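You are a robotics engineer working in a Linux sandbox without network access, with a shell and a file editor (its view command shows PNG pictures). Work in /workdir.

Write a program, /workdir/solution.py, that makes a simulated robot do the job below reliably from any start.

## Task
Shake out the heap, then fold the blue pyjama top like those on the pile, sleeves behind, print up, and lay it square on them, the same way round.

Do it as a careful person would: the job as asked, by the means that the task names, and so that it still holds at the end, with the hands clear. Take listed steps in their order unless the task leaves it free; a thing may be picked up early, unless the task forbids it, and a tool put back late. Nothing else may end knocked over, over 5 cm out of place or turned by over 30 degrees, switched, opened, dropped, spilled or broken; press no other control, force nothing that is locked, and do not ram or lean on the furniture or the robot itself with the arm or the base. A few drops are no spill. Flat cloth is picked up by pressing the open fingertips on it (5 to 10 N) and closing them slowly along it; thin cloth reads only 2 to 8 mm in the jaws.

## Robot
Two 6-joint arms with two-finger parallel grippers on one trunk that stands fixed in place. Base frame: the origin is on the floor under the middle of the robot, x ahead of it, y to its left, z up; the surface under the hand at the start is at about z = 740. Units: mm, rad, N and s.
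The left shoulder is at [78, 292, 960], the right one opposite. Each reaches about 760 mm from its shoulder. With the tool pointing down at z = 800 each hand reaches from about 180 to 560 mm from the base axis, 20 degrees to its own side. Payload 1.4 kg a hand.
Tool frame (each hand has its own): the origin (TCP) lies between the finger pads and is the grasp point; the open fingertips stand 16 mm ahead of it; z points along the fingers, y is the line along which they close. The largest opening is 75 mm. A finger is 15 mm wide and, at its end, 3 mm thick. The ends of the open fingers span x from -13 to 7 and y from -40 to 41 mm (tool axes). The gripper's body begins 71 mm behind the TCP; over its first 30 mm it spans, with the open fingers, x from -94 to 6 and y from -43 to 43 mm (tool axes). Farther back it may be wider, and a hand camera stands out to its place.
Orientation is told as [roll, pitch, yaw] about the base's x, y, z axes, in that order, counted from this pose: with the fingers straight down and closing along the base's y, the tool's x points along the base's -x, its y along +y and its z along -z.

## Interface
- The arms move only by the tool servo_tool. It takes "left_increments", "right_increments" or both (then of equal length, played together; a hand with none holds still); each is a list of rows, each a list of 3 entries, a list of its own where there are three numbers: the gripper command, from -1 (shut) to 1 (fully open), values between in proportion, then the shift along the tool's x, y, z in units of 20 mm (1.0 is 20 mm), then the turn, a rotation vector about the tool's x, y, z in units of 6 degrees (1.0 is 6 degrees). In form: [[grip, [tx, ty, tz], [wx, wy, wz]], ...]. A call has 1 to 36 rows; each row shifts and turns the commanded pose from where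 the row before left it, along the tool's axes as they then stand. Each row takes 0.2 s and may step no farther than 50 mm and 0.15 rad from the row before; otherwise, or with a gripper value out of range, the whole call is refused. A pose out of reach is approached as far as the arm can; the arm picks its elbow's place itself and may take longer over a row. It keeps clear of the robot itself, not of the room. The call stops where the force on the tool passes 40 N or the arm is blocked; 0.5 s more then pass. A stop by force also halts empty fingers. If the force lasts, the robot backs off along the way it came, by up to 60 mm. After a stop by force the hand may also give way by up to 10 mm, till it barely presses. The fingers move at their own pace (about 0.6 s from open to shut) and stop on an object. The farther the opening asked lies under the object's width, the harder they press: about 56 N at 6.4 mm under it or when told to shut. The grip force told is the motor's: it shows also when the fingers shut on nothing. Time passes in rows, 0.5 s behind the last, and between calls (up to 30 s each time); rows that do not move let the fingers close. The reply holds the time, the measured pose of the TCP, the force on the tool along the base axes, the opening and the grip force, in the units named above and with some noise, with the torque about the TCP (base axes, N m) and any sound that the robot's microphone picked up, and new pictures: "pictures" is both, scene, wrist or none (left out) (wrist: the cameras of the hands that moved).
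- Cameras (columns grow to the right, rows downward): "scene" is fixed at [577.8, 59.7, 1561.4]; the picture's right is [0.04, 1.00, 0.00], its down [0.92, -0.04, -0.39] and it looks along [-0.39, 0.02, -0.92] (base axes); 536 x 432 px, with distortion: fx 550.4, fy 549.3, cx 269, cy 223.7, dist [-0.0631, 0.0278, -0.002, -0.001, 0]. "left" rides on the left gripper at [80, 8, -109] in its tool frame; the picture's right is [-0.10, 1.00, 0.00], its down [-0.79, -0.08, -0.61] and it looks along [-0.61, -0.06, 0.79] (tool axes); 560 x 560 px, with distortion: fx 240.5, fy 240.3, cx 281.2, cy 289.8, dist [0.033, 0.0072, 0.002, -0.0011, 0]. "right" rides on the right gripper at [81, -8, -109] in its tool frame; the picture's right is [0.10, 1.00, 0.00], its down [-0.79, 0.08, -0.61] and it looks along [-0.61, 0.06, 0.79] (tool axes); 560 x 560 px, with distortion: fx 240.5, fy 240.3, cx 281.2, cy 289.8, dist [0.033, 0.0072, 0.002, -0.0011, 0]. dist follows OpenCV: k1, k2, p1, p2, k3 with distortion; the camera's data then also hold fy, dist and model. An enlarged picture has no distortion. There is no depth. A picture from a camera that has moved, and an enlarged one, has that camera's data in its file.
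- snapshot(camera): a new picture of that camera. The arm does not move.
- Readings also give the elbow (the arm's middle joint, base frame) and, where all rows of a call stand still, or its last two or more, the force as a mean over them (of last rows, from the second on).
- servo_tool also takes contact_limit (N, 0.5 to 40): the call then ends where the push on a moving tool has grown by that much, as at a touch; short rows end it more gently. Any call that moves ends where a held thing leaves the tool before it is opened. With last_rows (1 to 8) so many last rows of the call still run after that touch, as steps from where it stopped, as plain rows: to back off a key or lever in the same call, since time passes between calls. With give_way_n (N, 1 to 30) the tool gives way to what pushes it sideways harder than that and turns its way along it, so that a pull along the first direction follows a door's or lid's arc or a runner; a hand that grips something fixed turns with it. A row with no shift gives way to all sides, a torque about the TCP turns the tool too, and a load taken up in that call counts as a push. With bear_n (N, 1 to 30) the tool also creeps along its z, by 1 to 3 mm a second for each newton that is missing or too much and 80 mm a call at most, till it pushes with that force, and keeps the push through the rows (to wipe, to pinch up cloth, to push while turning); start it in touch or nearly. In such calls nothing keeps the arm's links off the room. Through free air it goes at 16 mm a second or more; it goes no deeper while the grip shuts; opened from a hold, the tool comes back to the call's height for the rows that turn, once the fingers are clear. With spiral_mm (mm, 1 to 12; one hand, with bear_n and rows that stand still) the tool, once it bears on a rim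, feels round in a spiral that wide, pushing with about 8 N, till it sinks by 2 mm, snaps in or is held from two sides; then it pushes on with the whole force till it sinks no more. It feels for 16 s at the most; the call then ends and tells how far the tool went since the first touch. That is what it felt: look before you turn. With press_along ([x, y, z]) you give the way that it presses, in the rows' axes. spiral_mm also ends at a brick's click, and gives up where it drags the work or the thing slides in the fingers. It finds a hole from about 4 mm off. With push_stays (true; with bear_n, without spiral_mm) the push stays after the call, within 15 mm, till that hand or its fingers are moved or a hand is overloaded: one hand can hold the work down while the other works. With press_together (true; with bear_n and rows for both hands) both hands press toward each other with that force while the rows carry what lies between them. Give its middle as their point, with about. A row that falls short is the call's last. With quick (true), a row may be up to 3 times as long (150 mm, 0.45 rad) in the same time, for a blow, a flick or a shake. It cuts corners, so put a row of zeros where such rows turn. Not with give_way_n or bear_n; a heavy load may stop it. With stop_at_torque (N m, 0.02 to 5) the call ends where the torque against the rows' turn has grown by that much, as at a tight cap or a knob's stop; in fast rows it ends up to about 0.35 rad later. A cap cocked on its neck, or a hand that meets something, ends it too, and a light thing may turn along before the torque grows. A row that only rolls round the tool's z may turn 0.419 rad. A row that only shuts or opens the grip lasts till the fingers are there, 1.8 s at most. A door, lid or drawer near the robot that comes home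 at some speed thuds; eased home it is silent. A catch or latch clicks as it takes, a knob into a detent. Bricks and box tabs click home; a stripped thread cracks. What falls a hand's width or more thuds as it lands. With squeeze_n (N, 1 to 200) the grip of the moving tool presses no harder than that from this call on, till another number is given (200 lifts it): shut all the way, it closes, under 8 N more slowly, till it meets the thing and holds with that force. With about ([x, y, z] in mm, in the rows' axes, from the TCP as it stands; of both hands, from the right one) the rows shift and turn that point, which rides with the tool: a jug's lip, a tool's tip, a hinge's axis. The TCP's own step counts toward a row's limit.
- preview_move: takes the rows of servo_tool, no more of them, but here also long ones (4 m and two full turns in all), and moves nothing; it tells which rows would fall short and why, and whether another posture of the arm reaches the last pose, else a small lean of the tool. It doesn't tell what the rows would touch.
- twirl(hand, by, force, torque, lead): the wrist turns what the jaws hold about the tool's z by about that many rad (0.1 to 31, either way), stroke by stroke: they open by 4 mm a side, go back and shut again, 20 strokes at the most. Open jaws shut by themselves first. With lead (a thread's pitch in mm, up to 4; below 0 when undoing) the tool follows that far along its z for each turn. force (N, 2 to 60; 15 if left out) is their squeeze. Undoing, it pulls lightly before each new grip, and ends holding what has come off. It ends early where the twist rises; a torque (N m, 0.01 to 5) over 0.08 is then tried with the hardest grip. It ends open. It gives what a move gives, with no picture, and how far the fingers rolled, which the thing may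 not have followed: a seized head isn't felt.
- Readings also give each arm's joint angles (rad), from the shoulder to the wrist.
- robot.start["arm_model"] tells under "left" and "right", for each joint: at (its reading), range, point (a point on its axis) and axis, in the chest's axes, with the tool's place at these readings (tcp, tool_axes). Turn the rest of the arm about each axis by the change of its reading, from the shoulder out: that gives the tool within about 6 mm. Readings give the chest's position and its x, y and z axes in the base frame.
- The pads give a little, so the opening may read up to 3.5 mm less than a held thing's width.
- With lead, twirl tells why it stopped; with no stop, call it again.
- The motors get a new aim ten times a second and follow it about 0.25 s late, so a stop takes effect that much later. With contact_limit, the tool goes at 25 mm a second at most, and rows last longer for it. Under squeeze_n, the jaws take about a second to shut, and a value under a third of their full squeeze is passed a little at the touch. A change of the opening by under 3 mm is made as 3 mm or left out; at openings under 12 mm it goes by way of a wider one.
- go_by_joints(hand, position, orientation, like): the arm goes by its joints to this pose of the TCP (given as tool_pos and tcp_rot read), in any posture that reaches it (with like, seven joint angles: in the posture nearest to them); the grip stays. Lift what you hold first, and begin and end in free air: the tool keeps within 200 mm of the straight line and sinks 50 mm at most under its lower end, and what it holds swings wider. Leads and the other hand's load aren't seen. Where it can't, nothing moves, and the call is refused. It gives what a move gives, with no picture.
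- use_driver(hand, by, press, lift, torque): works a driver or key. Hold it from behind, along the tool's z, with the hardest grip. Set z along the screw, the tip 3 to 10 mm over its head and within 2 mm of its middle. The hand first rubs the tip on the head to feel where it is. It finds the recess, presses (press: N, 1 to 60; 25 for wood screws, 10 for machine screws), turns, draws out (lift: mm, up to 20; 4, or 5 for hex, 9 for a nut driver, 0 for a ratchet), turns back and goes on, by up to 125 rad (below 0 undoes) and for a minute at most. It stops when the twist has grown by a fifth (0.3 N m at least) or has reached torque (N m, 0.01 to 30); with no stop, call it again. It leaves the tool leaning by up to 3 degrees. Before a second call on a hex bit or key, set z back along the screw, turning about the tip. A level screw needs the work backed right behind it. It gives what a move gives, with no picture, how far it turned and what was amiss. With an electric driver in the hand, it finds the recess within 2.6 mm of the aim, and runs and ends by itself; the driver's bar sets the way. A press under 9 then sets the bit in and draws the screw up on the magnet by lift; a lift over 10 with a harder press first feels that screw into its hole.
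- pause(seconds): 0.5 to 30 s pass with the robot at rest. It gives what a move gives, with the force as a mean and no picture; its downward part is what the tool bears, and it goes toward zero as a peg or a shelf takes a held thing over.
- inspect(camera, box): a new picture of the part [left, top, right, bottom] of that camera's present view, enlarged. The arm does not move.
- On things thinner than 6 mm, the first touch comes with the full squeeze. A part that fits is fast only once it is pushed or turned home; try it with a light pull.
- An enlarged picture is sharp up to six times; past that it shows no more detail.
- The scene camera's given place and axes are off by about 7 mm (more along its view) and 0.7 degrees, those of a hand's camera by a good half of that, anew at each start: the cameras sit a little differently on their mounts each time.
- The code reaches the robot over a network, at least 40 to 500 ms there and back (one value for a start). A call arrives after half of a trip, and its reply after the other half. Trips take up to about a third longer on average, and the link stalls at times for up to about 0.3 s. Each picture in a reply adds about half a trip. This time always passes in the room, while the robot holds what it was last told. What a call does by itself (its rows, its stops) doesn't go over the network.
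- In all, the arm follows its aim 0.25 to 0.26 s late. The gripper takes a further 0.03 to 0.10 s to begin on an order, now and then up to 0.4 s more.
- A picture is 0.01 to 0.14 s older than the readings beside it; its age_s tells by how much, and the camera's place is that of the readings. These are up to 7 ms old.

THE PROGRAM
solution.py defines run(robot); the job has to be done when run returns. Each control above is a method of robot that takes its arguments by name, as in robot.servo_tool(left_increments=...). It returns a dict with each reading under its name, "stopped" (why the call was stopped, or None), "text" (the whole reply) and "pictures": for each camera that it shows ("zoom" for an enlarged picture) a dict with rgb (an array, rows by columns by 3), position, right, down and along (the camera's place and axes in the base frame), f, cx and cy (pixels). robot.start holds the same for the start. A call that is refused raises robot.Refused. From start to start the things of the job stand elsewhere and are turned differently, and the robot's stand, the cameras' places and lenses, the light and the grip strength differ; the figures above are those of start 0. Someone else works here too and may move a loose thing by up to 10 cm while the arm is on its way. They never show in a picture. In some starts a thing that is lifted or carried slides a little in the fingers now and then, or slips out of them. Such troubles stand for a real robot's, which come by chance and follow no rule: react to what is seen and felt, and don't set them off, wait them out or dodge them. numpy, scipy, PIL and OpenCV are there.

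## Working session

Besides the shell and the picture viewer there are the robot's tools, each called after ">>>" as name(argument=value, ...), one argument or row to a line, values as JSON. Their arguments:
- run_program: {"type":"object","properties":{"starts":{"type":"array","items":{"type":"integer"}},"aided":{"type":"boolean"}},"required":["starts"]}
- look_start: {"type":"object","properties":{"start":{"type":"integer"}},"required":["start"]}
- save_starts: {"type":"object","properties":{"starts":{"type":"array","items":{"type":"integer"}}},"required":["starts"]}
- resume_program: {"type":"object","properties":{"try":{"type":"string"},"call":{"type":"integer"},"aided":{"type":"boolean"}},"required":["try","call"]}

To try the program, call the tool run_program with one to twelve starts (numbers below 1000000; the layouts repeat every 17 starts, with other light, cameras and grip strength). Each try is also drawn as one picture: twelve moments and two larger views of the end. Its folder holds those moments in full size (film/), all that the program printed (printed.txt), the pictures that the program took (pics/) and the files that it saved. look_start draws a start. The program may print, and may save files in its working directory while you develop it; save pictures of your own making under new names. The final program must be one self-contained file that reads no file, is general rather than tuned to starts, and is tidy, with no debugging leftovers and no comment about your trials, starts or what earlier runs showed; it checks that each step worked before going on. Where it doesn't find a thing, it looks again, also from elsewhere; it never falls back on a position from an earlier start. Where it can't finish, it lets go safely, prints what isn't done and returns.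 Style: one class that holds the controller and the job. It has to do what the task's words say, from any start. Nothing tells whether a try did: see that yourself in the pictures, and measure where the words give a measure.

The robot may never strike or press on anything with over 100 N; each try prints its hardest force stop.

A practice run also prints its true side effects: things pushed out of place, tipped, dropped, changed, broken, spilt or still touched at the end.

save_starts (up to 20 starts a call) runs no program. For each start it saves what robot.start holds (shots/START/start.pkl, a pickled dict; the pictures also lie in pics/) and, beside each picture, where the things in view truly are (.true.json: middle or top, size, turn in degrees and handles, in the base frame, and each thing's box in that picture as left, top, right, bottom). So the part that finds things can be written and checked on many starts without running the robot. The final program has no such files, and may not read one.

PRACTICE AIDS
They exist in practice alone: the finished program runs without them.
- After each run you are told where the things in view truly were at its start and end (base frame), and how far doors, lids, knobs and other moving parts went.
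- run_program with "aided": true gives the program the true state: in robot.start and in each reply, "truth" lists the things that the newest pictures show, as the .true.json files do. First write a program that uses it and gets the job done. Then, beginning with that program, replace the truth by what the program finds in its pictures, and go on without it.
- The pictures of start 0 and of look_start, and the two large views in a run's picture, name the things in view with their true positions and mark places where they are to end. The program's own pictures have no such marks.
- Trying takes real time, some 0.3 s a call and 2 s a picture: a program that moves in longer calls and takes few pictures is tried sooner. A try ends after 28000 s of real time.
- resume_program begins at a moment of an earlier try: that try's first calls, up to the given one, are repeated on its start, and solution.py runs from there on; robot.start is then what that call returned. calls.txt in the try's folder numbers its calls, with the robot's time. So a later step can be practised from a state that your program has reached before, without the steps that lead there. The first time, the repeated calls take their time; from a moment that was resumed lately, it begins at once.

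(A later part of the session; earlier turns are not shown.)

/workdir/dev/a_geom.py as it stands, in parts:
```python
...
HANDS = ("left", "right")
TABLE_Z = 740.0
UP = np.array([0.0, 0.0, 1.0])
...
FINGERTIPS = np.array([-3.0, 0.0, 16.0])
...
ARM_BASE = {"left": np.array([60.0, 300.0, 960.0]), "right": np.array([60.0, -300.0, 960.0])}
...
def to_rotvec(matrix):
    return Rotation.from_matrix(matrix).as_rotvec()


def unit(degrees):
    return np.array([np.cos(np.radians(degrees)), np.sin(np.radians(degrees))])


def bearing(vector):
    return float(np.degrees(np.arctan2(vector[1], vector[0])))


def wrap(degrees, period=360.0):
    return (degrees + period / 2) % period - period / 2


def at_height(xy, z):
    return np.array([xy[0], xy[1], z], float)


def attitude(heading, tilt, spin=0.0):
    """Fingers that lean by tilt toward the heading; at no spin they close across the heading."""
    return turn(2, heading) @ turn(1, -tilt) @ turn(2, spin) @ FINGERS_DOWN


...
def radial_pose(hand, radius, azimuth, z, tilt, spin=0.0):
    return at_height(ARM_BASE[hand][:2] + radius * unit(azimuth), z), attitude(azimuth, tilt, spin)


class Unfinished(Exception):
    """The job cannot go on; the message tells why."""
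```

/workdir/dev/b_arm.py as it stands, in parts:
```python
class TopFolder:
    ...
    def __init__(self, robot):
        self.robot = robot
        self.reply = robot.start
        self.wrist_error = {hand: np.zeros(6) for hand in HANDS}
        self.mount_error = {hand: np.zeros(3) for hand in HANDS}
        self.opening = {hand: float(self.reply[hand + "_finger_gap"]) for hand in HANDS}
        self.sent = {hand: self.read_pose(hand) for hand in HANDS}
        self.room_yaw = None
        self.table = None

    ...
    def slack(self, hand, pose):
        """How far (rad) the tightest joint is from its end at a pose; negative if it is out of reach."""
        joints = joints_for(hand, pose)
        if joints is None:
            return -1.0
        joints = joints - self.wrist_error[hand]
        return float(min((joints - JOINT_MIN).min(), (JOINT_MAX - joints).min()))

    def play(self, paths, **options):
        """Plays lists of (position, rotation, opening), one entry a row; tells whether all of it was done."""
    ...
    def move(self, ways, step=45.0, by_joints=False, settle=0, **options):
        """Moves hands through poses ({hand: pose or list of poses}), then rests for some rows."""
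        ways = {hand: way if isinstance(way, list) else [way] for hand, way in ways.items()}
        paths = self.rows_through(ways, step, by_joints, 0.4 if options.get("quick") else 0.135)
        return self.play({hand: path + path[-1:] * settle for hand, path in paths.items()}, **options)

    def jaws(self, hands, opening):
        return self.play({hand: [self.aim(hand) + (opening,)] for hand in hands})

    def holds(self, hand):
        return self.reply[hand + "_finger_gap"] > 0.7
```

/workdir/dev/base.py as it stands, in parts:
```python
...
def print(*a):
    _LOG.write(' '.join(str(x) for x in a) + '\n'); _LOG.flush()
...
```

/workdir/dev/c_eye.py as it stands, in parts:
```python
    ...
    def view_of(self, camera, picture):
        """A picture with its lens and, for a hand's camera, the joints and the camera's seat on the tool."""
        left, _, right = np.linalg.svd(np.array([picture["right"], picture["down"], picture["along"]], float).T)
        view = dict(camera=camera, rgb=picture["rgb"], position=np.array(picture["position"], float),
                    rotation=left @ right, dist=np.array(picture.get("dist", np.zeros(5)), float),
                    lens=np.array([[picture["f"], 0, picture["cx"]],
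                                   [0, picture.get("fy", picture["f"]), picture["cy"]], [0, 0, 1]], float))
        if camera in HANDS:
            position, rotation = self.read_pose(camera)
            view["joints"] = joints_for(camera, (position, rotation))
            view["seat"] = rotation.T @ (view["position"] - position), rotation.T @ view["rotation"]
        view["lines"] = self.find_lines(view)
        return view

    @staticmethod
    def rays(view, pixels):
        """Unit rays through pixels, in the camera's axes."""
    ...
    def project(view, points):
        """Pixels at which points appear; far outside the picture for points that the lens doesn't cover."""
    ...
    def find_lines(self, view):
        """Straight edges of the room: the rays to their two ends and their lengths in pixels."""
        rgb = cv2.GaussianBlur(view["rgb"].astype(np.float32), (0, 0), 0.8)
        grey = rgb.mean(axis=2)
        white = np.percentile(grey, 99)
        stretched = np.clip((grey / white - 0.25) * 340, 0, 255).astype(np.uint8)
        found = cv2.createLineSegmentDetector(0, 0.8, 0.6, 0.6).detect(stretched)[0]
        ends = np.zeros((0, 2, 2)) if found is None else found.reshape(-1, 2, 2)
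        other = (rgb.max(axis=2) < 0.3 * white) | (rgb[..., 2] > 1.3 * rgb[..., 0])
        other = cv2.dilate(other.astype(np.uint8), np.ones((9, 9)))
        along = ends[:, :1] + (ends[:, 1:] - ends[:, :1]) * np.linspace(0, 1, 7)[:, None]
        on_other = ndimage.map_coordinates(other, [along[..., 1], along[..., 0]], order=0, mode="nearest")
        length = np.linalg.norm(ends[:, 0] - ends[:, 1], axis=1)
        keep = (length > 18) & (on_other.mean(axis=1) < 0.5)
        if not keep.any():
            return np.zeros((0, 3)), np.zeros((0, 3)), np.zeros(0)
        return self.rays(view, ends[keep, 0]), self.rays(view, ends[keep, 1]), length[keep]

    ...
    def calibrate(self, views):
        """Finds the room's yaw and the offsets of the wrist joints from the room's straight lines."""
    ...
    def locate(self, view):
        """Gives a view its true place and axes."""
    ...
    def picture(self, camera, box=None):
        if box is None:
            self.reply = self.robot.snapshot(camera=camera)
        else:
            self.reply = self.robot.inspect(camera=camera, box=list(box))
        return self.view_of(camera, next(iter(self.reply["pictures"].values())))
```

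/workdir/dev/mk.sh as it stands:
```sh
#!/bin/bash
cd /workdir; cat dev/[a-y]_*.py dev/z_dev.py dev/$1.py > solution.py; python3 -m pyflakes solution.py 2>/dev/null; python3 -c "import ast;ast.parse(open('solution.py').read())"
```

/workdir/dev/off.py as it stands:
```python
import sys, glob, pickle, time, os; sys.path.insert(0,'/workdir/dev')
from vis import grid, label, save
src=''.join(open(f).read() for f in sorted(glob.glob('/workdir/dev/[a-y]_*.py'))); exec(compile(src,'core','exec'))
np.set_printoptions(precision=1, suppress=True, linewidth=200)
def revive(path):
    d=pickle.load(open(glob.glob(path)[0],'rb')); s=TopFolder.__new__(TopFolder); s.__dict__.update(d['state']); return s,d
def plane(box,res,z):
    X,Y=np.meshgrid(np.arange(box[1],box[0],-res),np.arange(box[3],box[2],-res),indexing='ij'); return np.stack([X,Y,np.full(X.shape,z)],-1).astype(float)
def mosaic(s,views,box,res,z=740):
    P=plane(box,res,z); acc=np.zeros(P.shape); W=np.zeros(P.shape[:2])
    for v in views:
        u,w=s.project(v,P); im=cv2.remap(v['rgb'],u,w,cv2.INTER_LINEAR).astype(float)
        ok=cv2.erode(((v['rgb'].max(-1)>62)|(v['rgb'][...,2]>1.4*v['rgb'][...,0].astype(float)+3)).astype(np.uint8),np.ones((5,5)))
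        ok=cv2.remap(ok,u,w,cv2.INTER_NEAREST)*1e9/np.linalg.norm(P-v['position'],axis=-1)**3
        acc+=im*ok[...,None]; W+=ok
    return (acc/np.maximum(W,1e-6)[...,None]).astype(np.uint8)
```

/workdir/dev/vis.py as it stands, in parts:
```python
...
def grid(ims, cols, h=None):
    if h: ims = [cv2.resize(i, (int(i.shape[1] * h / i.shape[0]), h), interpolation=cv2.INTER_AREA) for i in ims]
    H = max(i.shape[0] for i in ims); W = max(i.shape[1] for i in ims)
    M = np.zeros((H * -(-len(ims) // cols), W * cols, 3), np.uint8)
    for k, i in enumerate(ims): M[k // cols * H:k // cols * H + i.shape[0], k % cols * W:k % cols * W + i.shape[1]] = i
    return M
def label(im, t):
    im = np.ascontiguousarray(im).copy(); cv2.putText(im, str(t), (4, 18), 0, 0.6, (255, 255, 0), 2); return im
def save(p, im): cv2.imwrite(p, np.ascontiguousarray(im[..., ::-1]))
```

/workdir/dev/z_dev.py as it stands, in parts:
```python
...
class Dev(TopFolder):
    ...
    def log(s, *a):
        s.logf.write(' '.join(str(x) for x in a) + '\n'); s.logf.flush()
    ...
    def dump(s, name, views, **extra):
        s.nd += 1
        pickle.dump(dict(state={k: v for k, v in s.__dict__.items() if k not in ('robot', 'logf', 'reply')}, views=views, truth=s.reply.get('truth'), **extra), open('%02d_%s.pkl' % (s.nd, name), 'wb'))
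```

View /workdir/tmp/a.png

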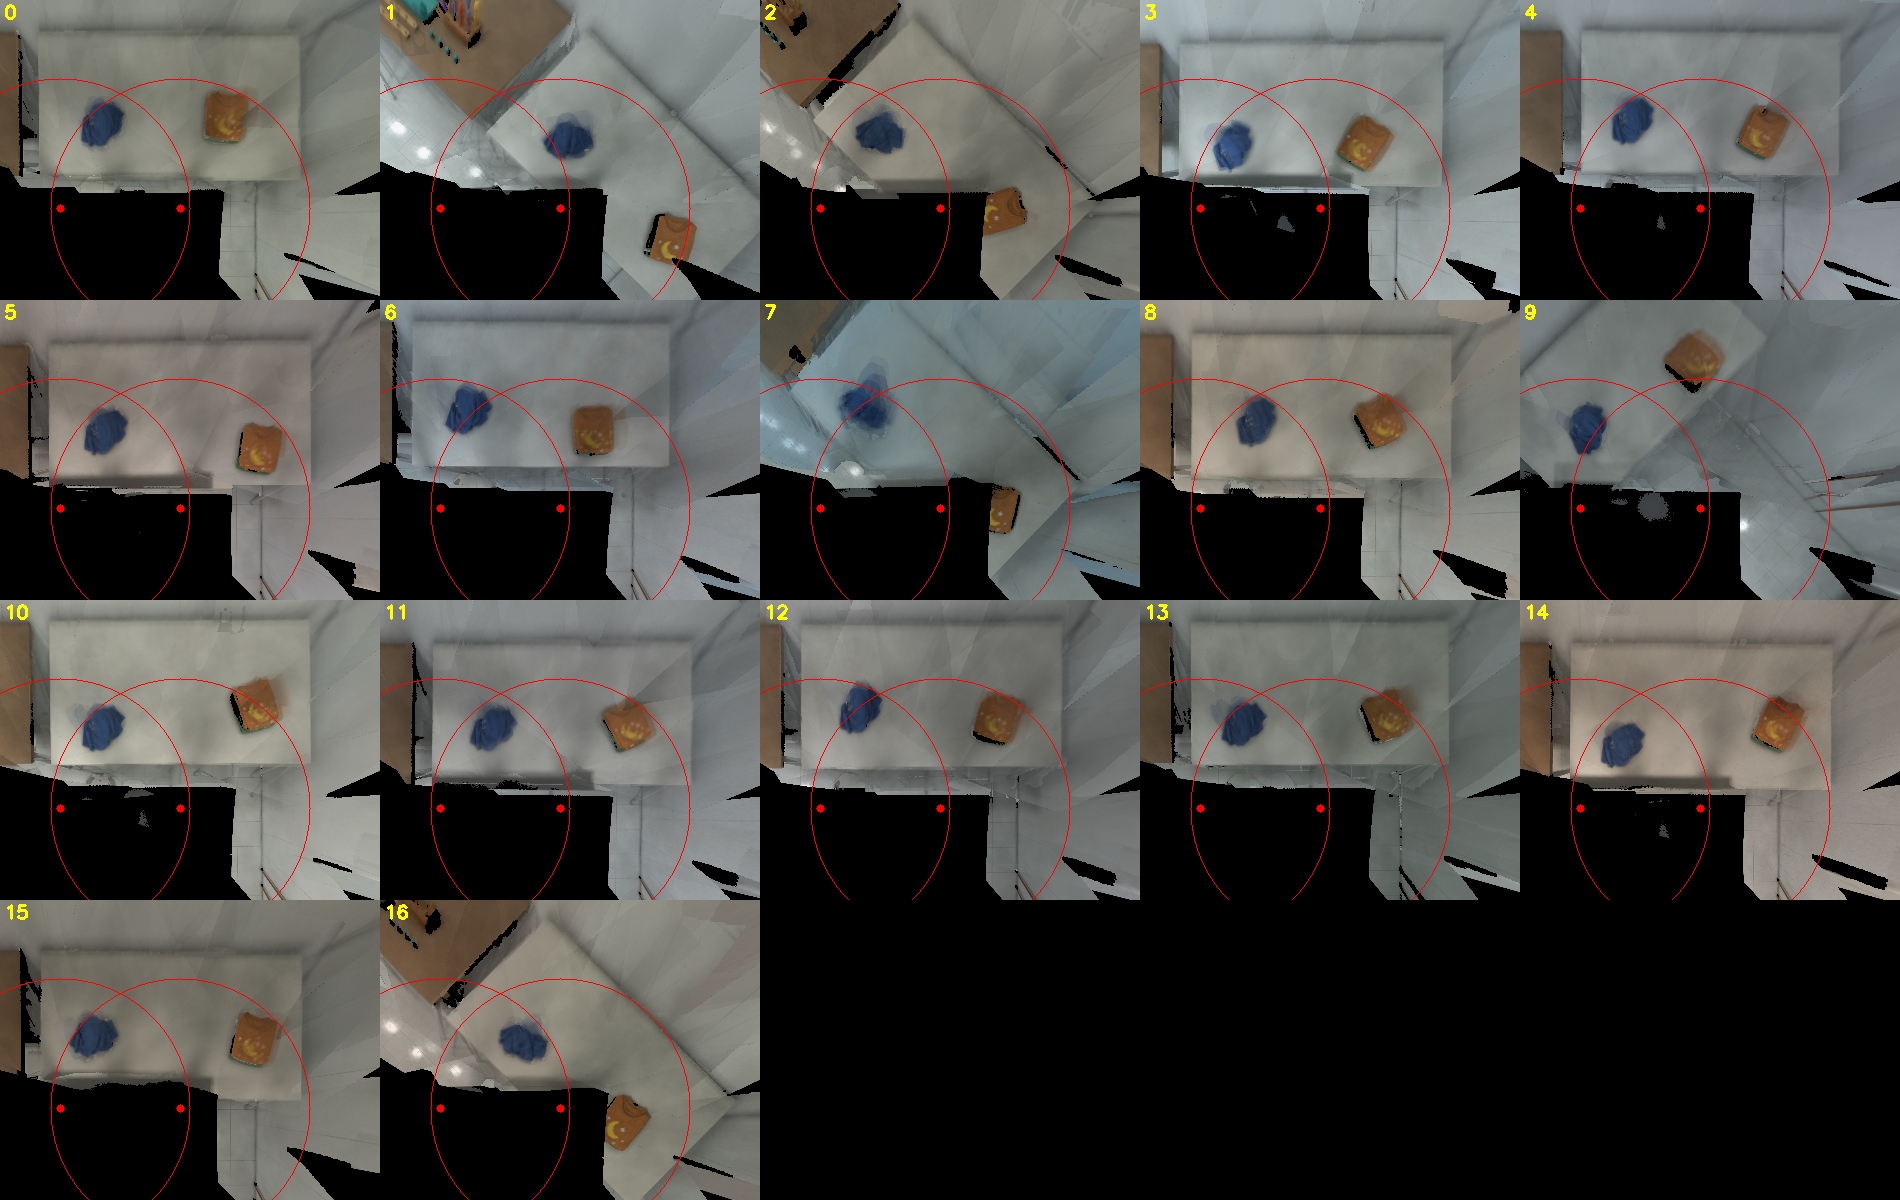

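```bash
cd /workdir
python3 - <<'EOF'
import re
p='/workdir/dev/c_eye.py'; s=open(p).read()
s=s.replace('''        view = dict(camera=camera, rgb=picture["rgb"], position=np.array(picture["position"], float),
''','''        view = dict(camera=camera, rgb=self.balanced(camera, picture["rgb"]), position=np.array(picture["position"], float),
''')
s=s.replace('''    @staticmethod
    def rays(''','''    def balanced(self, camera, rgb):
        """The picture with the pale surroundings of that camera's first picture as grey of value 1."""
        rgb = rgb.astype(np.float32)
        if camera not in self.white:
            value = rgb.mean(axis=2)
            self.white[camera] = np.median(rgb[value > np.percentile(value, 75)], axis=0)
        return rgb / self.white[camera]

    @staticmethod
    def rays(''')
s=s.replace('''        rgb = cv2.GaussianBlur(view["rgb"].astype(np.float32), (0, 0), 0.8)''','''        rgb = cv2.GaussianBlur(view["rgb"], (0, 0), 0.8)''')
open(p,'w').write(s)
p='/workdir/dev/b_arm.py'; s=open(p).read()
s=s.replace('''        self.room_yaw = None
''','''        self.white = {}
        self.room_yaw = None
''')
open(p,'w').write(s)
p='/workdir/dev/off.py'; s=open(p).read()
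s=s.replace("im=cv2.remap(v['rgb'],u,w,cv2.INTER_LINEAR).astype(float)","im=cv2.remap(v['rgb'],u,w,cv2.INTER_LINEAR)*190")
s=s.replace("(v['rgb'].max(-1)>62)|(v['rgb'][...,2]>1.4*v['rgb'][...,0].astype(float)+3)","(v['rgb'].max(-1)>0.36)|(v['rgb'].max(-1)>1.5*v['rgb'].min(-1)+0.02)")
s=s.replace("[...,None]).astype(np.uint8)","[...,None]).clip(0,255).astype(np.uint8)")
s+='''
def u8(v): return (v['rgb']*190).clip(0,255).astype(np.uint8)
def top(s,v,box,res,z=742): return cv2.remap(u8(v),*s.project(v,plane(box,res,z)),cv2.INTER_LINEAR)
def px(p,box,res): return (int(round((box[3]-p[1])/res)),int(round((box[1]-p[0])/res)))
'''
open(p,'w').write(s)
EOF
cat > tmp/t1.py <<'EOF'
exec(open('/workdir/dev/off.py').read())
for k in range(17):
    s,d=revive(f'runs/01[01]_start{k}/01_survey.pkl'); V=d['views']; s.white={}
    for v in V: v['rgb']=s.balanced(v['camera'],v['rgb']); v['lines']=s.find_lines(v)
    s.calibrate(V)
    for v in V: s.locate(v)
    print(k,'yaw %.2f'%(s.room_yaw),*[np.degrees(s.wrist_error[h][3:]) for h in HANDS],np.linalg.norm(s.fit_left,axis=1).max().round(1),*s.white.values())
    pickle.dump(dict(d,state=s.__dict__),open(f'tmp/sv{k}.pkl','wb'))
ims=[]
for k in (0,7,8):
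    s,d=revive(f'tmp/sv{k}.pkl'); T=d['truths'][0][0]; c=T['centre']; box=(c[0]-180,c[0]+180,c[1]-180,c[1]+180)
    for i in (3,4,5,7,8):
        v=d['views'][i]; im=top(s,v,box,1)
        for q in T['own_corners'][2:]: cv2.circle(im,px(q,box,1),3,(255,0,0),-1)
        ims.append(label(im,'%d %s'%(k,v['camera'])))
save('tmp/a.png',grid(ims,5))
EOF
OMP_NUM_THREADS=1 python3 tmp/t1.py
```

```text
0 yaw 0.39 [-1.   1.6 -0.5] [ 2.7  0.1 -1. ] 2.6 [163. 161. 151.] [157. 159. 144.] [126. 129. 122.]
1 yaw 45.98 [-2.3  2.6  4. ] [ 0.8 -0.4 -1.5] 2.7 [174. 183. 181.] [158. 165. 162.] [164. 173. 171.]
2 yaw -44.64 [ 1.4 -1.5  0.1] [ 1.  -0.6 -1.8] 3.4 [142. 142. 135.] [162. 162. 152.] [144. 142. 133.]
3 yaw -0.41 [ 0.8  2.5 -1.5] [-1.2 -1.3  3.5] 3.0 [165. 172. 171.] [165. 172. 169.] [164. 178. 182.]
4 yaw -0.44 [-2.3 -0.6  1. ] [-2.9 -1.4 -0.7] 2.6 [138. 141. 139.] [132. 135. 139.] [150. 159. 162.]
5 yaw 0.01 [ 2.8  2.4 -0.9] [-1.9  2.1  1.6] 2.8 [153. 150. 140.] [159. 154. 151.] [147. 138. 129.]
6 yaw -0.26 [-1.3 -0.   0.4] [-1.2  1.3 -2.3] 2.6 [125. 130. 130.] [145. 146. 146.] [131. 143. 150.]
7 yaw -44.34 [ 0.3  0.3 -0.5] [-1.2  0.8 -1.2] 2.5 [156. 154. 146.] [136. 147. 144.] [119. 145. 156.]
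8 yaw -0.49 [ 3.1 -1.   0.5] [ 2.3 -0.8  0.8] 3.5 [175. 175. 163.] [153. 154. 145.] [160. 152. 139.]
9 yaw 44.34 [ 1.1  1.  -0.6] [3.2 0.1 3.3] 3.1 [130. 142. 153.] [124. 132. 132.] [121. 130. 130.]
10 yaw 0.51 [-3.6  0.7 -1. ] [-2.3  1.7 -0.6] 2.0 [202. 202. 191.] [167. 166. 156.] [177. 179. 169.]
11 yaw -0.25 [ 2.1 -1.5  2.8] [-2.5 -2.7  0.5] 3.0 [147. 151. 152.] [147. 149. 149.] [136. 139. 138.]
12 yaw -0.22 [ 3.  -0.4 -0. ] [-0.6 -0.6  0.3] 2.2 [143. 149. 148.] [134. 134. 130.] [154. 155. 154.]
13 yaw 0.20 [-3.6  1.7  0. ] [-2.3  0.  -1.1] 2.2 [148. 152. 145.] [115. 121. 114.] [133. 137. 134.]
14 yaw -1.37 [ 1.7 -0.6 -0.8] [ 0.7 -0.9  1.1] 3.3 [163. 155. 142.] [160. 151. 142.] [177. 165. 150.]
15 yaw -0.15 [-1.4  2.2  4.7] [ 4.9 -1.6  3.1] 2.9 [156. 149. 135.] [132. 130. 120.] [127. 123. 113.]
16 yaw -44.49 [-1.2  0.6 -2. ] [ 0.2 -2.5  0.1] 3.4 [158. 159. 152.] [147. 148. 137.] [161. 152. 142.]
```

View /workdir/tmp/a.png

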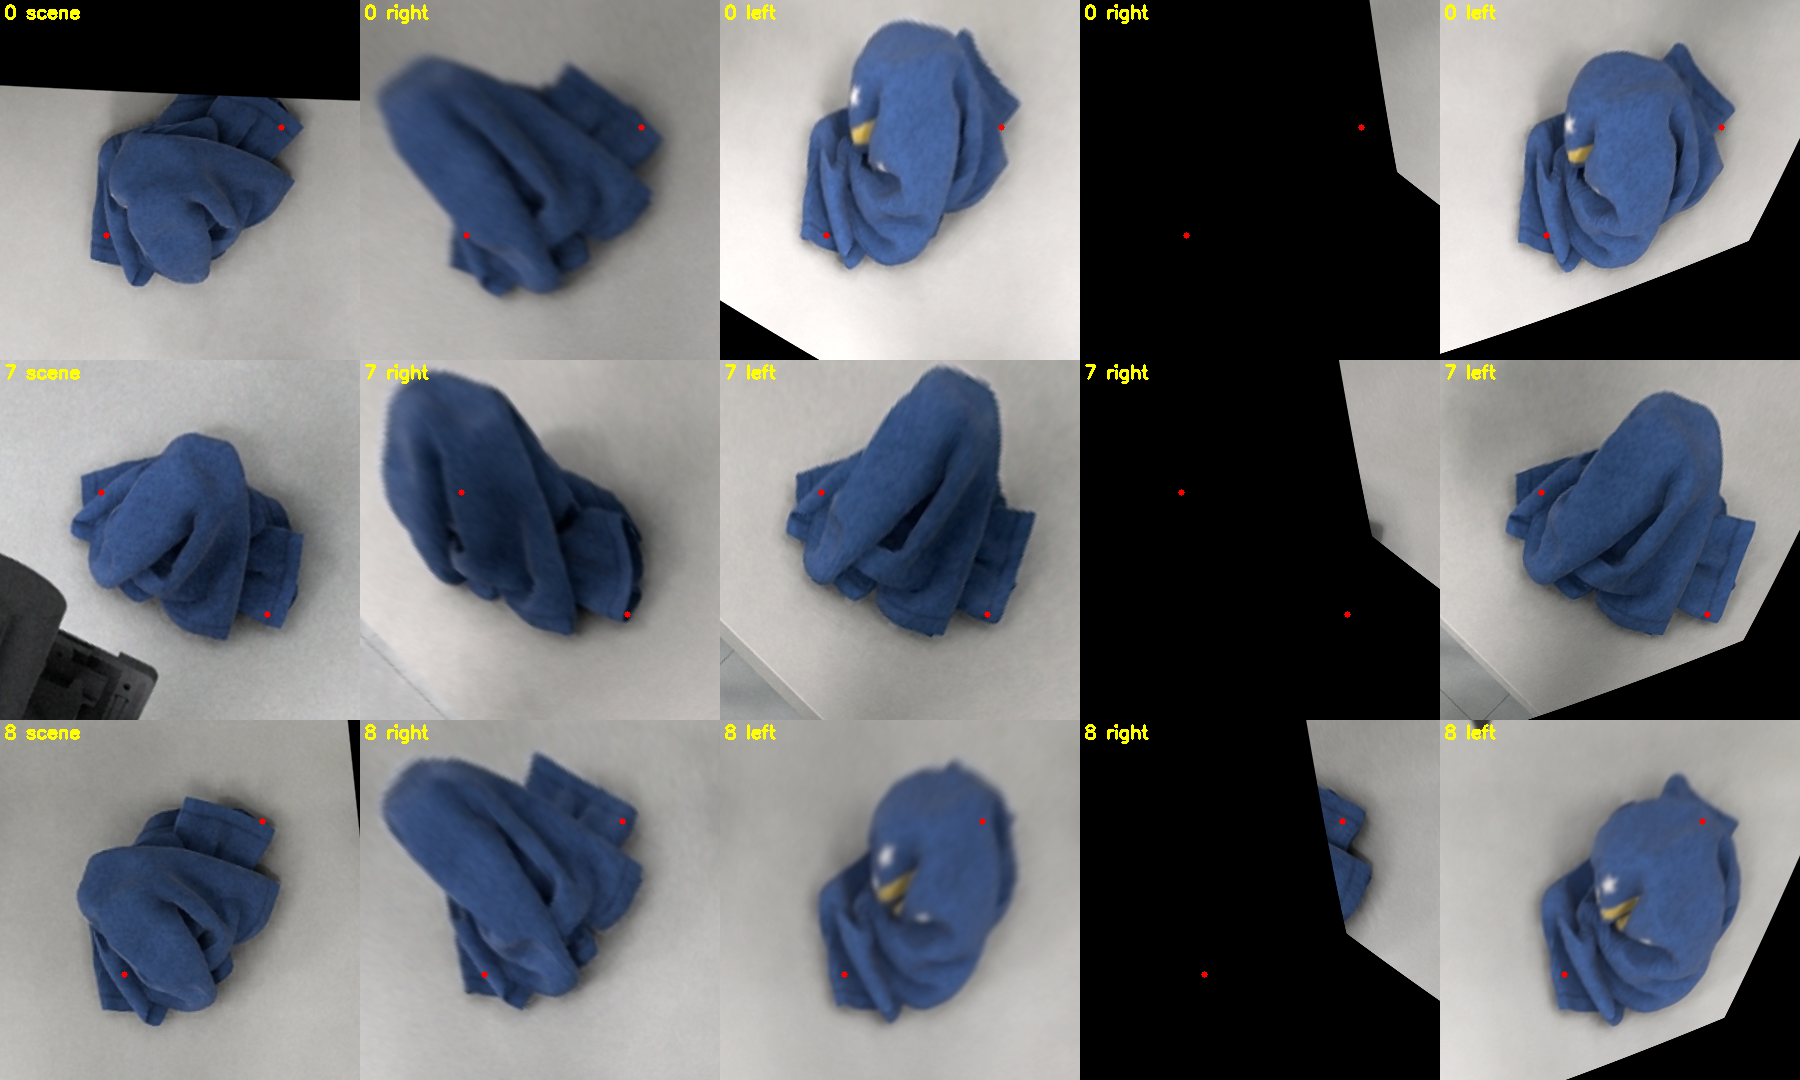

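```bash
cd /workdir; cat > dev/exp_probe.py <<'EOF'
def preview(s, ways):
    rows = {}
    for h, path in ways.items():
        p, R = s.sent[h]; rows[h + '_increments'] = out = []
        for q, Q in path:
            out.append([1.0, (R.T @ (q - p) / 20).tolist(), (to_rotvec(R.T @ Q) / np.radians(6)).tolist()]); p, R = q, Q
    return s.robot.preview_move(**rows)['text']
def run(robot):
    import re
    s = Dev(robot)
    s.move(dict(left=radial_pose('left', 250, 20, 1110, 32), right=radial_pose('right', 220, 0, 1110, 32)), by_joints=True)
    def probe(tag, a, b, R, h='right'):
        a, b = np.array(a, float), np.array(b, float); pts = [a + (b - a) * k / 30 for k in range(31)]
        t = preview(s, {h: [(p, R) for p in pts]}); m = re.search(r'row (\d+)[^\n]*', t)
        s.log(tag, pts[int(m.group(1)) - 1] if m else None, (m.group(0) if m else t)[:110])
    for z in (756, 850, 950):
        for head, tilt in ((0, 0), (0, 20), (0, 40), (90, 0), (-90, 0), (45, 20), (0, -20)):
            for y in (-300, -100):
                probe(f'z{z} h{head} t{tilt}', (400, y, z), (100, y, z), attitude(head, tilt))
    for z in (756, 800, 900):
        for head, tilt in ((-90, 0), (-90, 30), (0, 0), (-180, 0), (-45, 0), (-135, 0)):
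            probe(f'side z{z} h{head} t{tilt}', (30, -680, z), (30, -380, z), attitude(head, tilt))
    for z, tilt in ((1000, 20), (1100, 35), (900, 10), (760, 0), (760, 20)):
        for hl, hr in ((0, 0), (-30, 30), (-90, 90), (30, -30)):
            ws = np.linspace(400, 100, 31)
            t = preview(s, dict(left=[(np.array([400, w / 2, z]), attitude(hl, tilt)) for w in ws], right=[(np.array([400, -w / 2, z]), attitude(hr, tilt)) for w in ws]))
            m = re.search(r'row (\d+)[^\n]*', t); s.log('pair', z, tilt, hl, ws[int(m.group(1)) - 1] if m else None, (m.group(0) if m else t)[:90])
EOF
dev/mk.sh exp_probe
```

```text
(no output)
```

>>> run_program(
  starts=[0],
)

```text
start 0: the program ran to its end; ended at 24 s after 81 calls; force stops 0; side effects: none; picture: runs/012_start0/film.png
truly, at the start (base frame, mm): blue pyjama top middle [461.0, 95.0, 771.0], its own corners (two of the hem, then the upper outer ends) [[383.0, 87.0, 741.0], [456.0, 97.0, 742.0], [514.0, -6.0, 741.0], [406.0, 169.0, 741.0]], the middle of its top edge [546.0, 72.0, 745.0], 20% lying open
truly, at the end (base frame, mm): blue pyjama top middle [461.0, 95.0, 771.0], its own corners (two of the hem, then the upper outer ends) [[383.0, 87.0, 741.0], [456.0, 97.0, 742.0], [514.0, -6.0, 741.0], [406.0, 169.0, 741.0]], the middle of its top edge [546.0, 72.0, 745.0], 20% lying open
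```

```bash
cd /workdir; sed -e "s/the arm would meet/MEET/; s/; short by.*//; s/row [0-9]*: //; s/row [0-9]* (//" runs/012_start0/log.txt | cut -c1-100
```

```text
t 2.3 real 1  | l [ 295  386 1110] e[ 0  0 -2] F[-1 -2 -2] g75.0 | r [ 280 -300 1110] e[0 2 0] F[1 2
z756 h0 t0 [ 200. -300.  756.] row 21, 22, 23, 24, 25, 26, 27, 28, 29, 30, 31 (MEET the robot's body
z756 h0 t0 [ 160. -100.  756.] row 25, 26, 27, 28, 29, 30, 31 (MEET the robot's body
z756 h0 t20 [ 290. -300.  756.] row 12, 13, 14, 15, 16, 17, 18, 19, 20, 21, 22, 23, 24, 25, 26, 27, 
z756 h0 t20 [ 290. -100.  756.] row 12, 13, 14, 15, 16, 17, 18, 19, 20, 21, 22, 23, 24, 25, 26, 27, 
z756 h0 t40 [ 310. -300.  756.] row 10, 11, 12, 13, 14, 15, 16, 17, 18, 19, 20, 21, 22, 23, 24, 25, 
z756 h0 t40 [ 310. -100.  756.] row 10, 11, 12, 13, 14, 15, 16, 17, 18, 19, 20, 21, 22, 23, 24, 25, 
z756 h90 t0 [ 220. -300.  756.] row 19, 20, 21, 22, 23, 24, 25, 26, 27, 28, 29, 30, 31 (MEET the rob
z756 h90 t0 [ 220. -100.  756.] row 19, 20, 21, 22, 23, 24, 25, 26, 27, 28, 29, 30, 31 (MEET the rob
z756 h-90 t0 [ 220. -300.  756.] row 19, 20, 21, 22, 23, 24, 25, 26, 27, 28, 29, 30, 31 (MEET the ro
z756 h-90 t0 [ 340. -100.  756.] row 7, 8, 9, 10, 11, 12, 13, 14, 15, 16, 17, 18, 19, 20, 21, 22, 23
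z756 h45 t20 [ 250. -300.  756.] row 16, 17, 18, 19, 20, 21, 22, 23, 24, 25, 26, 27, 28, 29, 30, 31 
z756 h45 t20 [ 250. -100.  756.] row 16, 17, 18, 19, 20, 21, 22, 23, 24, 25, 26, 27, 28, 29, 30, 31 
z756 h0 t-20 [ 150. -300.  756.] row 26, 27, 28, 29, 30, 31 (MEET the robot's body
z756 h0 t-20 [ 150. -100.  756.] row 26, 27, 28, 29, 30, 31 (MEET the robot's body
z850 h0 t0 [ 220. -300.  850.] row 19, 20, 21, 22, 23, 24, 25, 26, 27, 28, 29, 30, 31 (MEET the robo
z850 h0 t0 [ 160. -100.  850.] row 25, 26, 27, 28, 29, 30, 31 (MEET the robot's body
z850 h0 t20 [ 250. -300.  850.] row 16, 17, 18, 19, 20, 21, 22, 23, 24, 25, 26, 27, 28, 29, 30, 31 (
z850 h0 t20 [ 170. -100.  850.] row 24, 25, 26, 27, 28, 29, 30, 31 (MEET the robot's body
z850 h0 t40 [ 250. -300.  850.] row 16, 17, 18, 19, 20, 21, 22, 23, 24, 25, 26, 27, 28, 29, 30, 31 (
z850 h0 t40 [ 170. -100.  850.] row 24, 25, 26, 27, 28, 29, 30, 31 (MEET the robot's body
z850 h90 t0 [ 200. -300.  850.] row 21, 22, 23, 24, 25, 26, 27, 28, 29, 30, 31 (MEET the robot's bod
z850 h90 t0 [ 200. -100.  850.] row 21, 22, 23, 24, 25, 26, 27, 28, 29, 30, 31 (MEET the robot's bod
z850 h-90 t0 [ 200. -300.  850.] row 21, 22, 23, 24, 25, 26, 27, 28, 29, 30, 31 (MEET the robot's bo
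z850 h-90 t0 [ 340. -100.  850.] row 7, 8, 9, 10, 11, 12, 13, 14, 15, 16, 17, 18, 19, 20, 21, 22, 23
z850 h45 t20 [ 190. -300.  850.] row 22, 23, 24, 25, 26, 27, 28, 29, 30, 31 (MEET the robot's body
z850 h45 t20 [ 190. -100.  850.] row 22, 23, 24, 25, 26, 27, 28, 29, 30, 31 (MEET the robot's body
z850 h0 t-20 [ 180. -300.  850.] row 23, 24, 25, 26, 27, 28, 29, 30, 31 (MEET the robot's body
z850 h0 t-20 [ 400. -100.  850.] row 1, 24, 25, 26, 27, 28, 29, 30, 31 (joint 4 at its end (1 is at 
z950 h0 t0 [ 150. -300.  950.] row 26, 27, 28, 29, 30, 31 (MEET the robot's body
z950 h0 t0 None every row is in reach
z950 h0 t20 [ 220. -300.  950.] row 19, 20, 21, 22, 23, 24, 25, 26, 27, 28, 29, 30, 31 (MEET the rob
z950 h0 t20 None every row is in reach
z950 h0 t40 [ 270. -300.  950.] row 14, 15, 16, 17, 18, 19, 20, 21, 22, 23, 24, 25, 26, 27, 28, 29, 
z950 h0 t40 None every row is in reach
z950 h90 t0 [ 170. -300.  950.] row 24, 25, 26, 27, 28, 29, 30, 31 (MEET the robot's body
z950 h90 t0 None every row is in reach
z950 h-90 t0 [ 170. -300.  950.] row 24, 25, 26, 27, 28, 29, 30, 31 (MEET the robot's body
z950 h-90 t0 [ 340. -100.  950.] row 7, 8, 9, 10, 11, 12, 13, 14, 15, 16, 17, 18, 19, 20, 21, 22, 23
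z950 h45 t20 [ 160. -300.  950.] row 25, 26, 27, 28, 29, 30, 31 (MEET the robot's body
z950 h45 t20 None every row is in reach
z950 h0 t-20 [ 400. -300.  950.] row 1, 2, 3, 4, 5, 6, 7, 8, 28, 29, 30, 31 (joint 4 at its end (1 i
z950 h0 t-20 [ 400. -100.  950.] row 1, 2, 3, 4, 5, 6, 7, 8, 9, 10, 11 (joint 4 at its end (1 is at 
side z756 h-90 t0 [  30. -480.  756.] row 21, 22, 23, 24, 25, 26, 27, 28, 29, 30, 31 (MEET the robot
side z756 h-90 t30 [  30. -580.  756.] row 11, 12, 13, 14, 15, 16, 17, 18, 19, 20, 21, 22, 23, 24, 2
side z756 h0 t0 [  30. -490.  756.] row 20, 21, 22, 23, 24, 25, 26, 27, 28, 29, 30, 31 (MEET the rob
side z756 h-180 t0 [  30. -490.  756.] row 20, 21, 22, 23, 24, 25, 26, 27, 28, 29, 30, 31 (MEET the 
side z756 h-45 t0 [  30. -480.  756.] row 21, 22, 23, 24, 25, 26, 27, 28, 29, 30, 31 (MEET the robot
side z756 h-135 t0 [  30. -470.  756.] row 22, 23, 24, 25, 26, 27, 28, 29, 30, 31 (MEET the robot's 
side z800 h-90 t0 [  30. -440.  800.] row 25, 26, 27, 28, 29, 30, 31 (MEET the robot's body
side z800 h-90 t30 [  30. -580.  800.] row 11, 12, 13, 14, 15, 16, 17, 18, 19, 20, 21, 22, 23, 24, 2
side z800 h0 t0 [  30. -490.  800.] row 20, 21, 22, 23, 24, 25, 26, 27, 28, 29, 30, 31 (MEET the rob
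side z800 h-180 t0 [  30. -490.  800.] row 20, 21, 22, 23, 24, 25, 26, 27, 28, 29, 30, 31 (MEET the 
side z800 h-45 t0 [  30. -480.  800.] row 21, 22, 23, 24, 25, 26, 27, 28, 29, 30, 31 (MEET the robot
side z800 h-135 t0 [  30. -470.  800.] row 22, 23, 24, 25, 26, 27, 28, 29, 30, 31 (MEET the robot's 
side z900 h-90 t0 [  30. -440.  900.] row 25, 26, 27, 28, 29, 30, 31 (MEET the robot's body
side z900 h-90 t30 [  30. -500.  900.] row 19, 20, 21, 22, 23, 24, 25, 26, 27, 28, 29, 30, 31 (MEET 
side z900 h0 t0 [  30. -420.  900.] row 27, 28, 29, 30, 31 (MEET the robot's body
side z900 h-180 t0 [  30. -420.  900.] row 27, 28, 29, 30, 31 (MEET the robot's body
side z900 h-45 t0 [  30. -420.  900.] row 27, 28, 29, 30, 31 (MEET the robot's body
side z900 h-135 t0 [  30. -410.  900.] row 28, 29, 30, 31 (MEET the robot's body
pair 1000 20 0 None every row is in reach
pair 1000 20 -30 None every row is in reach
pair 1000 20 -90 None every row is in reach
pair 1000 20 30 None every row is in reach
pair 1100 35 0 None every row is in reach
pair 1100 35 -30 None every row is in reach
pair 1100 35 -90 400.0 row 1, 2, 3, 4, 5, 6, 7, 8, 9, 10, 11, 12, 13, 14, 15, 16, 17, 18, 19, 20, 21
pair 1100 35 30 250.0 row 16, 17, 18, 19, 20, 21, 22, 23, 24, 25, 26, 27, 28, 29, 30, 31 (joint 4 at
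pair 900 10 0 None every row is in reach
pair 900 10 -30 160.0 MEET the other arm
pair 900 10 -90 None every row is in reach
pair 900 10 30 130.0 MEET the other arm
pair 760 0 0 140.0 MEET the other arm
pair 760 0 -30 None every row is in reach
pair 760 0 -90 None every row is in reach
pair 760 0 30 None every row is in reach
pair 760 20 0 None every row is in reach
pair 760 20 -30 None every row is in reach
pair 760 20 -90 None every row is in reach
pair 760 20 30 None every row is in reach
```

```bash
cd /workdir
cat > dev/d_map.py <<'EOF'
    @staticmethod
    def colours(view):
        """Masks of a picture: the blue top with its print, other coloured things, the robot's dark parts."""
        red, green, blue = cv2.GaussianBlur(view["rgb"], (0, 0), 0.7).transpose(2, 0, 1)
        top = (blue > 1.45 * red + 0.015) & (blue > 1.15 * green)
        top = ndimage.binary_fill_holes(cv2.morphologyEx(top.astype(np.uint8), cv2.MORPH_CLOSE, np.ones((3, 3))))
        brightest, dullest = np.maximum(np.maximum(red, green), blue), np.minimum(np.minimum(red, green), blue)
        other = ~top & (brightest > 1.5 * dullest + 0.03)
        dark = cv2.morphologyEx((~top & ~other & (brightest < 0.4)).astype(np.uint8), cv2.MORPH_OPEN, np.ones((4, 4)))
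        return top, other, cv2.dilate(dark, np.ones((7, 7))) > 0

    def silhouette(self, views, grid, z):
        """The cells of a grid at height z that are blue in every view that shows them."""
        blue, bare = np.zeros(grid.shape, bool), np.zeros(grid.shape, bool)
        for view in views:
            top, _, dark = self.colours(view)
            u, v = self.project(view, grid.points(z))
            seen = cv2.remap((~dark).astype(np.uint8), u, v, cv2.INTER_NEAREST) > 0
            is_top = cv2.remap(top.astype(np.float32), u, v, cv2.INTER_LINEAR, borderMode=cv2.BORDER_REPLICATE) > 0.5
            blue |= seen & is_top
            bare |= seen & ~is_top
        labels, count = ndimage.label(ndimage.binary_opening(blue & ~bare))
        if count == 0:
            return np.zeros(grid.shape, bool)
        return ndimage.binary_fill_holes(labels == 1 + np.argmax(np.bincount(labels.ravel())[1:]))

    def look(self, centre, hands=HANDS):
        """Moves hands to where their cameras overlook a place, and gives their located views."""
        poses = {}
        for hand in hands:
            offset = centre - ARM_BASE[hand][:2]
            radius = np.clip(np.linalg.norm(offset) - 260, 200, 420)
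            poses[hand] = self.carrying(hand, radial_pose(hand, radius, bearing(offset), 1110, 0)[0], bearing(offset), 27)
        self.move(poses, by_joints=True, settle=1, pictures="wrist")
        return [self.locate(self.view_of(hand, self.reply["pictures"][hand])) for hand in hands]

EOF
cat >> dev/a_geom.py <<'EOF'
class Frame:
    """Plane coordinates (s, t) with their origin and the heading of s in the base frame, and a grid on them."""

    def __init__(self, origin, heading, s_range=(-400, 400), t_range=(-400, 400), cell=2.0):
        self.origin, self.heading, self.cell = np.array(origin[:2], float), heading, cell
        self.s, self.t = np.arange(*s_range, cell), np.arange(*t_range, cell)
        self.shape = len(self.s), len(self.t)

    def xy(self, s, t):
        return self.origin + np.multiply.outer(s, unit(self.heading)) + np.multiply.outer(t, unit(self.heading + 90))

    def st(self, xy):
        return (np.asarray(xy)[..., :2] - self.origin) @ np.array([unit(self.heading), unit(self.heading + 90)]).T

    def points(self, z):
        return np.dstack([self.xy(*np.meshgrid(self.s, self.t, indexing="ij")), np.full(self.shape, z)])

    def cells(self, mask):
        """The (s, t) of a mask's cells."""
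        rows, columns = np.nonzero(mask)
        return np.c_[self.s[rows], self.t[columns]]


EOF
cat > dev/e_hand.py <<'EOF'
    # ---------------------------------------------------------------- grasps

    def azimuth(self, hand, point):
        return bearing(np.asarray(point)[:2] - ARM_BASE[hand][:2])

    def carrying(self, hand, position, heading, tilt=0.0, spin=0.0):
        """The pose at a position that is nearest to a wanted attitude and within the joints' range."""
        outward = wrap(self.azimuth(hand, position) - heading)
        options = [(more + 0.4 * abs(share * outward), heading + share * outward, tilt + more)
                   for share in (0, 0.33, 0.66, 1) for more in range(0, int(100 - tilt), 3)]
        for _, option_heading, option_tilt in sorted(options):
            pose = np.array(position, float), attitude(option_heading, option_tilt, spin)
            if self.slack(hand, pose) > 0.07:
                return pose
        raise Unfinished("a place is out of the %s arm's reach" % hand)

    @staticmethod
    def on_tips(point, rotation):
        """The pose whose lowest fingertip edge is at a point."""
        position = np.array(point, float) - rotation @ FINGERTIPS
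        return position + UP * 9 * abs(rotation[2, 0]), rotation

    @staticmethod
    def backed(pose, distance):
        return pose[0] - distance * pose[1][:, 2], pose[1]

    def touching(self, hand, point, closing=None, leeway=0.0, tilt=0.0):
        """A pose with both fingertips level at a point, closing along a bearing within some leeway."""
        outward = self.azimuth(hand, point)
        if closing is None:
            headings = [(0.0, outward)]
        else:
            headings = [(abs(off), outward + wrap(closing + side + off - outward))
                        for side in (90, -90) for off in np.arange(-leeway, leeway + 1, 10)]
        options = [(0.6 * off + abs(lean - tilt) + 0.05 * abs(heading - outward), heading, lean)
                   for off, heading in headings for lean in range(0, MAX_TOUCH_TILT + 1, 3)]
        for _, heading, lean in sorted(options):
            pose = self.on_tips(point, attitude(heading, lean))
            if min(self.slack(hand, (pose[0] + UP * rise, pose[1])) for rise in (-15, 30)) > 0.07:
                return pose
        return None

    def arrive(self, ways, **options):
        """Moves, then takes up what the soft joints fell short by; gives each hand's lasting offset."""
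        self.move(ways, settle=2, **options)
        return {hand: self.aim(hand)[0] - self.pose(hand)[0] for hand in ways}

    def pinch(self, grasps, opening=40.0, hover=70.0, depth=12.0):
        """Presses the open fingertips on cloth at poses and closes them along it; tells which hands hold."""
        for hand in grasps:
            self.opening[hand] = opening
        self.move({hand: self.backed(pose, hover) for hand, pose in grasps.items()}, by_joints=True)
        lag = self.arrive({hand: (pose[0] + UP * 22, pose[1]) for hand, pose in grasps.items()}, step=30)
        paths = {}
        for hand, (position, rotation) in grasps.items():
            aim = position + 0.7 * np.clip(lag[hand], -12, 12)
            paths[hand] = [(aim - UP * sink, rotation, opening) for sink in (-4, 0.5 * depth, depth, depth)]
            paths[hand].append((aim - UP * depth, rotation, 0.0))
        self.play(paths)
        return [hand for hand in grasps if self.holds(hand)]

    def let_go(self, hands, opening=30.0, rise=70.0):
        self.jaws(hands, opening)
        self.move({hand: self.backed(self.aim(hand), rise) for hand in hands})

    def shake(self, hands, stroke, times):
        aims = {hand: self.aim(hand) for hand in hands}
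        self.play({hand: [(position + share * stroke, rotation, 0.0) for share in [1, 0] * times]
                   for hand, (position, rotation) in aims.items()}, quick=True)

    def pair(self, frame, stations, toe_in=0.0, spin=0.0):
        """Poses of both hands side by side, for stations (s, fingertip height, distance apart, tilt) in a frame."""
        ways = {hand: [] for hand in HANDS}
        for s, height, width, tilt in stations:
            for hand, side in zip(HANDS, (1, -1)):
                point = at_height(frame.xy(s, side * width / 2), TABLE_Z + height)
                heading, own_spin = frame.heading - side * toe_in, spin if np.isscalar(spin) else spin[hand]
                rotation = self.carrying(hand, point + UP * 12, heading, tilt, own_spin)[1]
                ways[hand].append(self.on_tips(point, rotation))
        return ways

EOF
sed -i 's/^JOINT_MAX = .*/&\nMAX_TOUCH_TILT = 45/' dev/a_geom.py
cat > tmp/t2.py <<'EOF'
exec(open('/workdir/dev/off.py').read())
ims=[]
for k in range(17):
    s,d=revive(f'tmp/sv{k}.pkl'); T=d['truths'][0][0]; c=T['centre']; t=time.time()
    g=Frame(c,0,(-170,170),(-170,170),1.5)
    m=s.silhouette([v for v in d['views'] if v['camera']!='scene'][2:],g,744)
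    P=g.cells(m); H=cv2.convexHull(P.astype(np.float32))[:,0]; D=np.linalg.norm(H[:,None]-H,axis=2); i,j=np.unravel_index(D.argmax(),D.shape)
    C=g.st(np.array(T['own_corners'][2:])); a,b=sorted([H[i],H[j]],key=lambda p:p[1])
    print(k,'%.2fs'%(time.time()-t),D.max().round(),a-C[0],b-C[1])
    im=np.repeat(m[...,None]*np.uint8(150),3,2)
    for q in C: cv2.circle(im,(int((q[1]+170)/1.5),int((q[0]+170)/1.5)),3,(255,0,0),-1)
    for q in (a,b): cv2.circle(im,(int((q[1]+170)/1.5),int((q[0]+170)/1.5)),3,(0,255,0),-1)
    ims.append(label(im[::-1,::-1],k))
save('tmp/a.png',grid(ims,6))
EOF
OMP_NUM_THREADS=1 python3 tmp/t2.py
```

```text
0 0.27s 223.0 [11.   1.5] [-8.5  9.5]
1 0.30s 226.0 [36.  -5.5] [-5.5 15.5]
2 0.30s 235.0 [ 38.  -26.5] [ 2.5 16. ]
3 0.30s 227.0 [ 5.5 -2.5] [-13.5   8. ]
4 0.20s 231.0 [ 15. -17.] [6.5 7.5]
5 0.34s 231.0 [ 0. -6.] [-4.  20.5]
6 0.34s 234.0 [24.5 -4. ] [-2.5 14.5]
7 0.20s 236.0 [-3. -2.] [14.5 22.5]
8 0.21s 232.0 [33. 35.] [-18.   8.]
9 0.23s 236.0 [11. -5.] [-18.    4.5]
10 0.21s 240.0 [22.  -8.5] [ 4. 21.]
11 0.24s 230.0 [ 15.  -13.5] [-1.  5.]
12 0.26s 232.0 [  0.5 -15. ] [-10.5  10. ]
13 0.23s 236.0 [ 15.5 -12.5] [ 2.5 15. ]
14 0.20s 241.0 [ -1.5 -18.5] [-19.  12.]
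15 0.20s 228.0 [ 7. -3.] [ 8.5 19. ]
16 0.28s 239.0 [  8.5 -15. ] [19. 18.]
```

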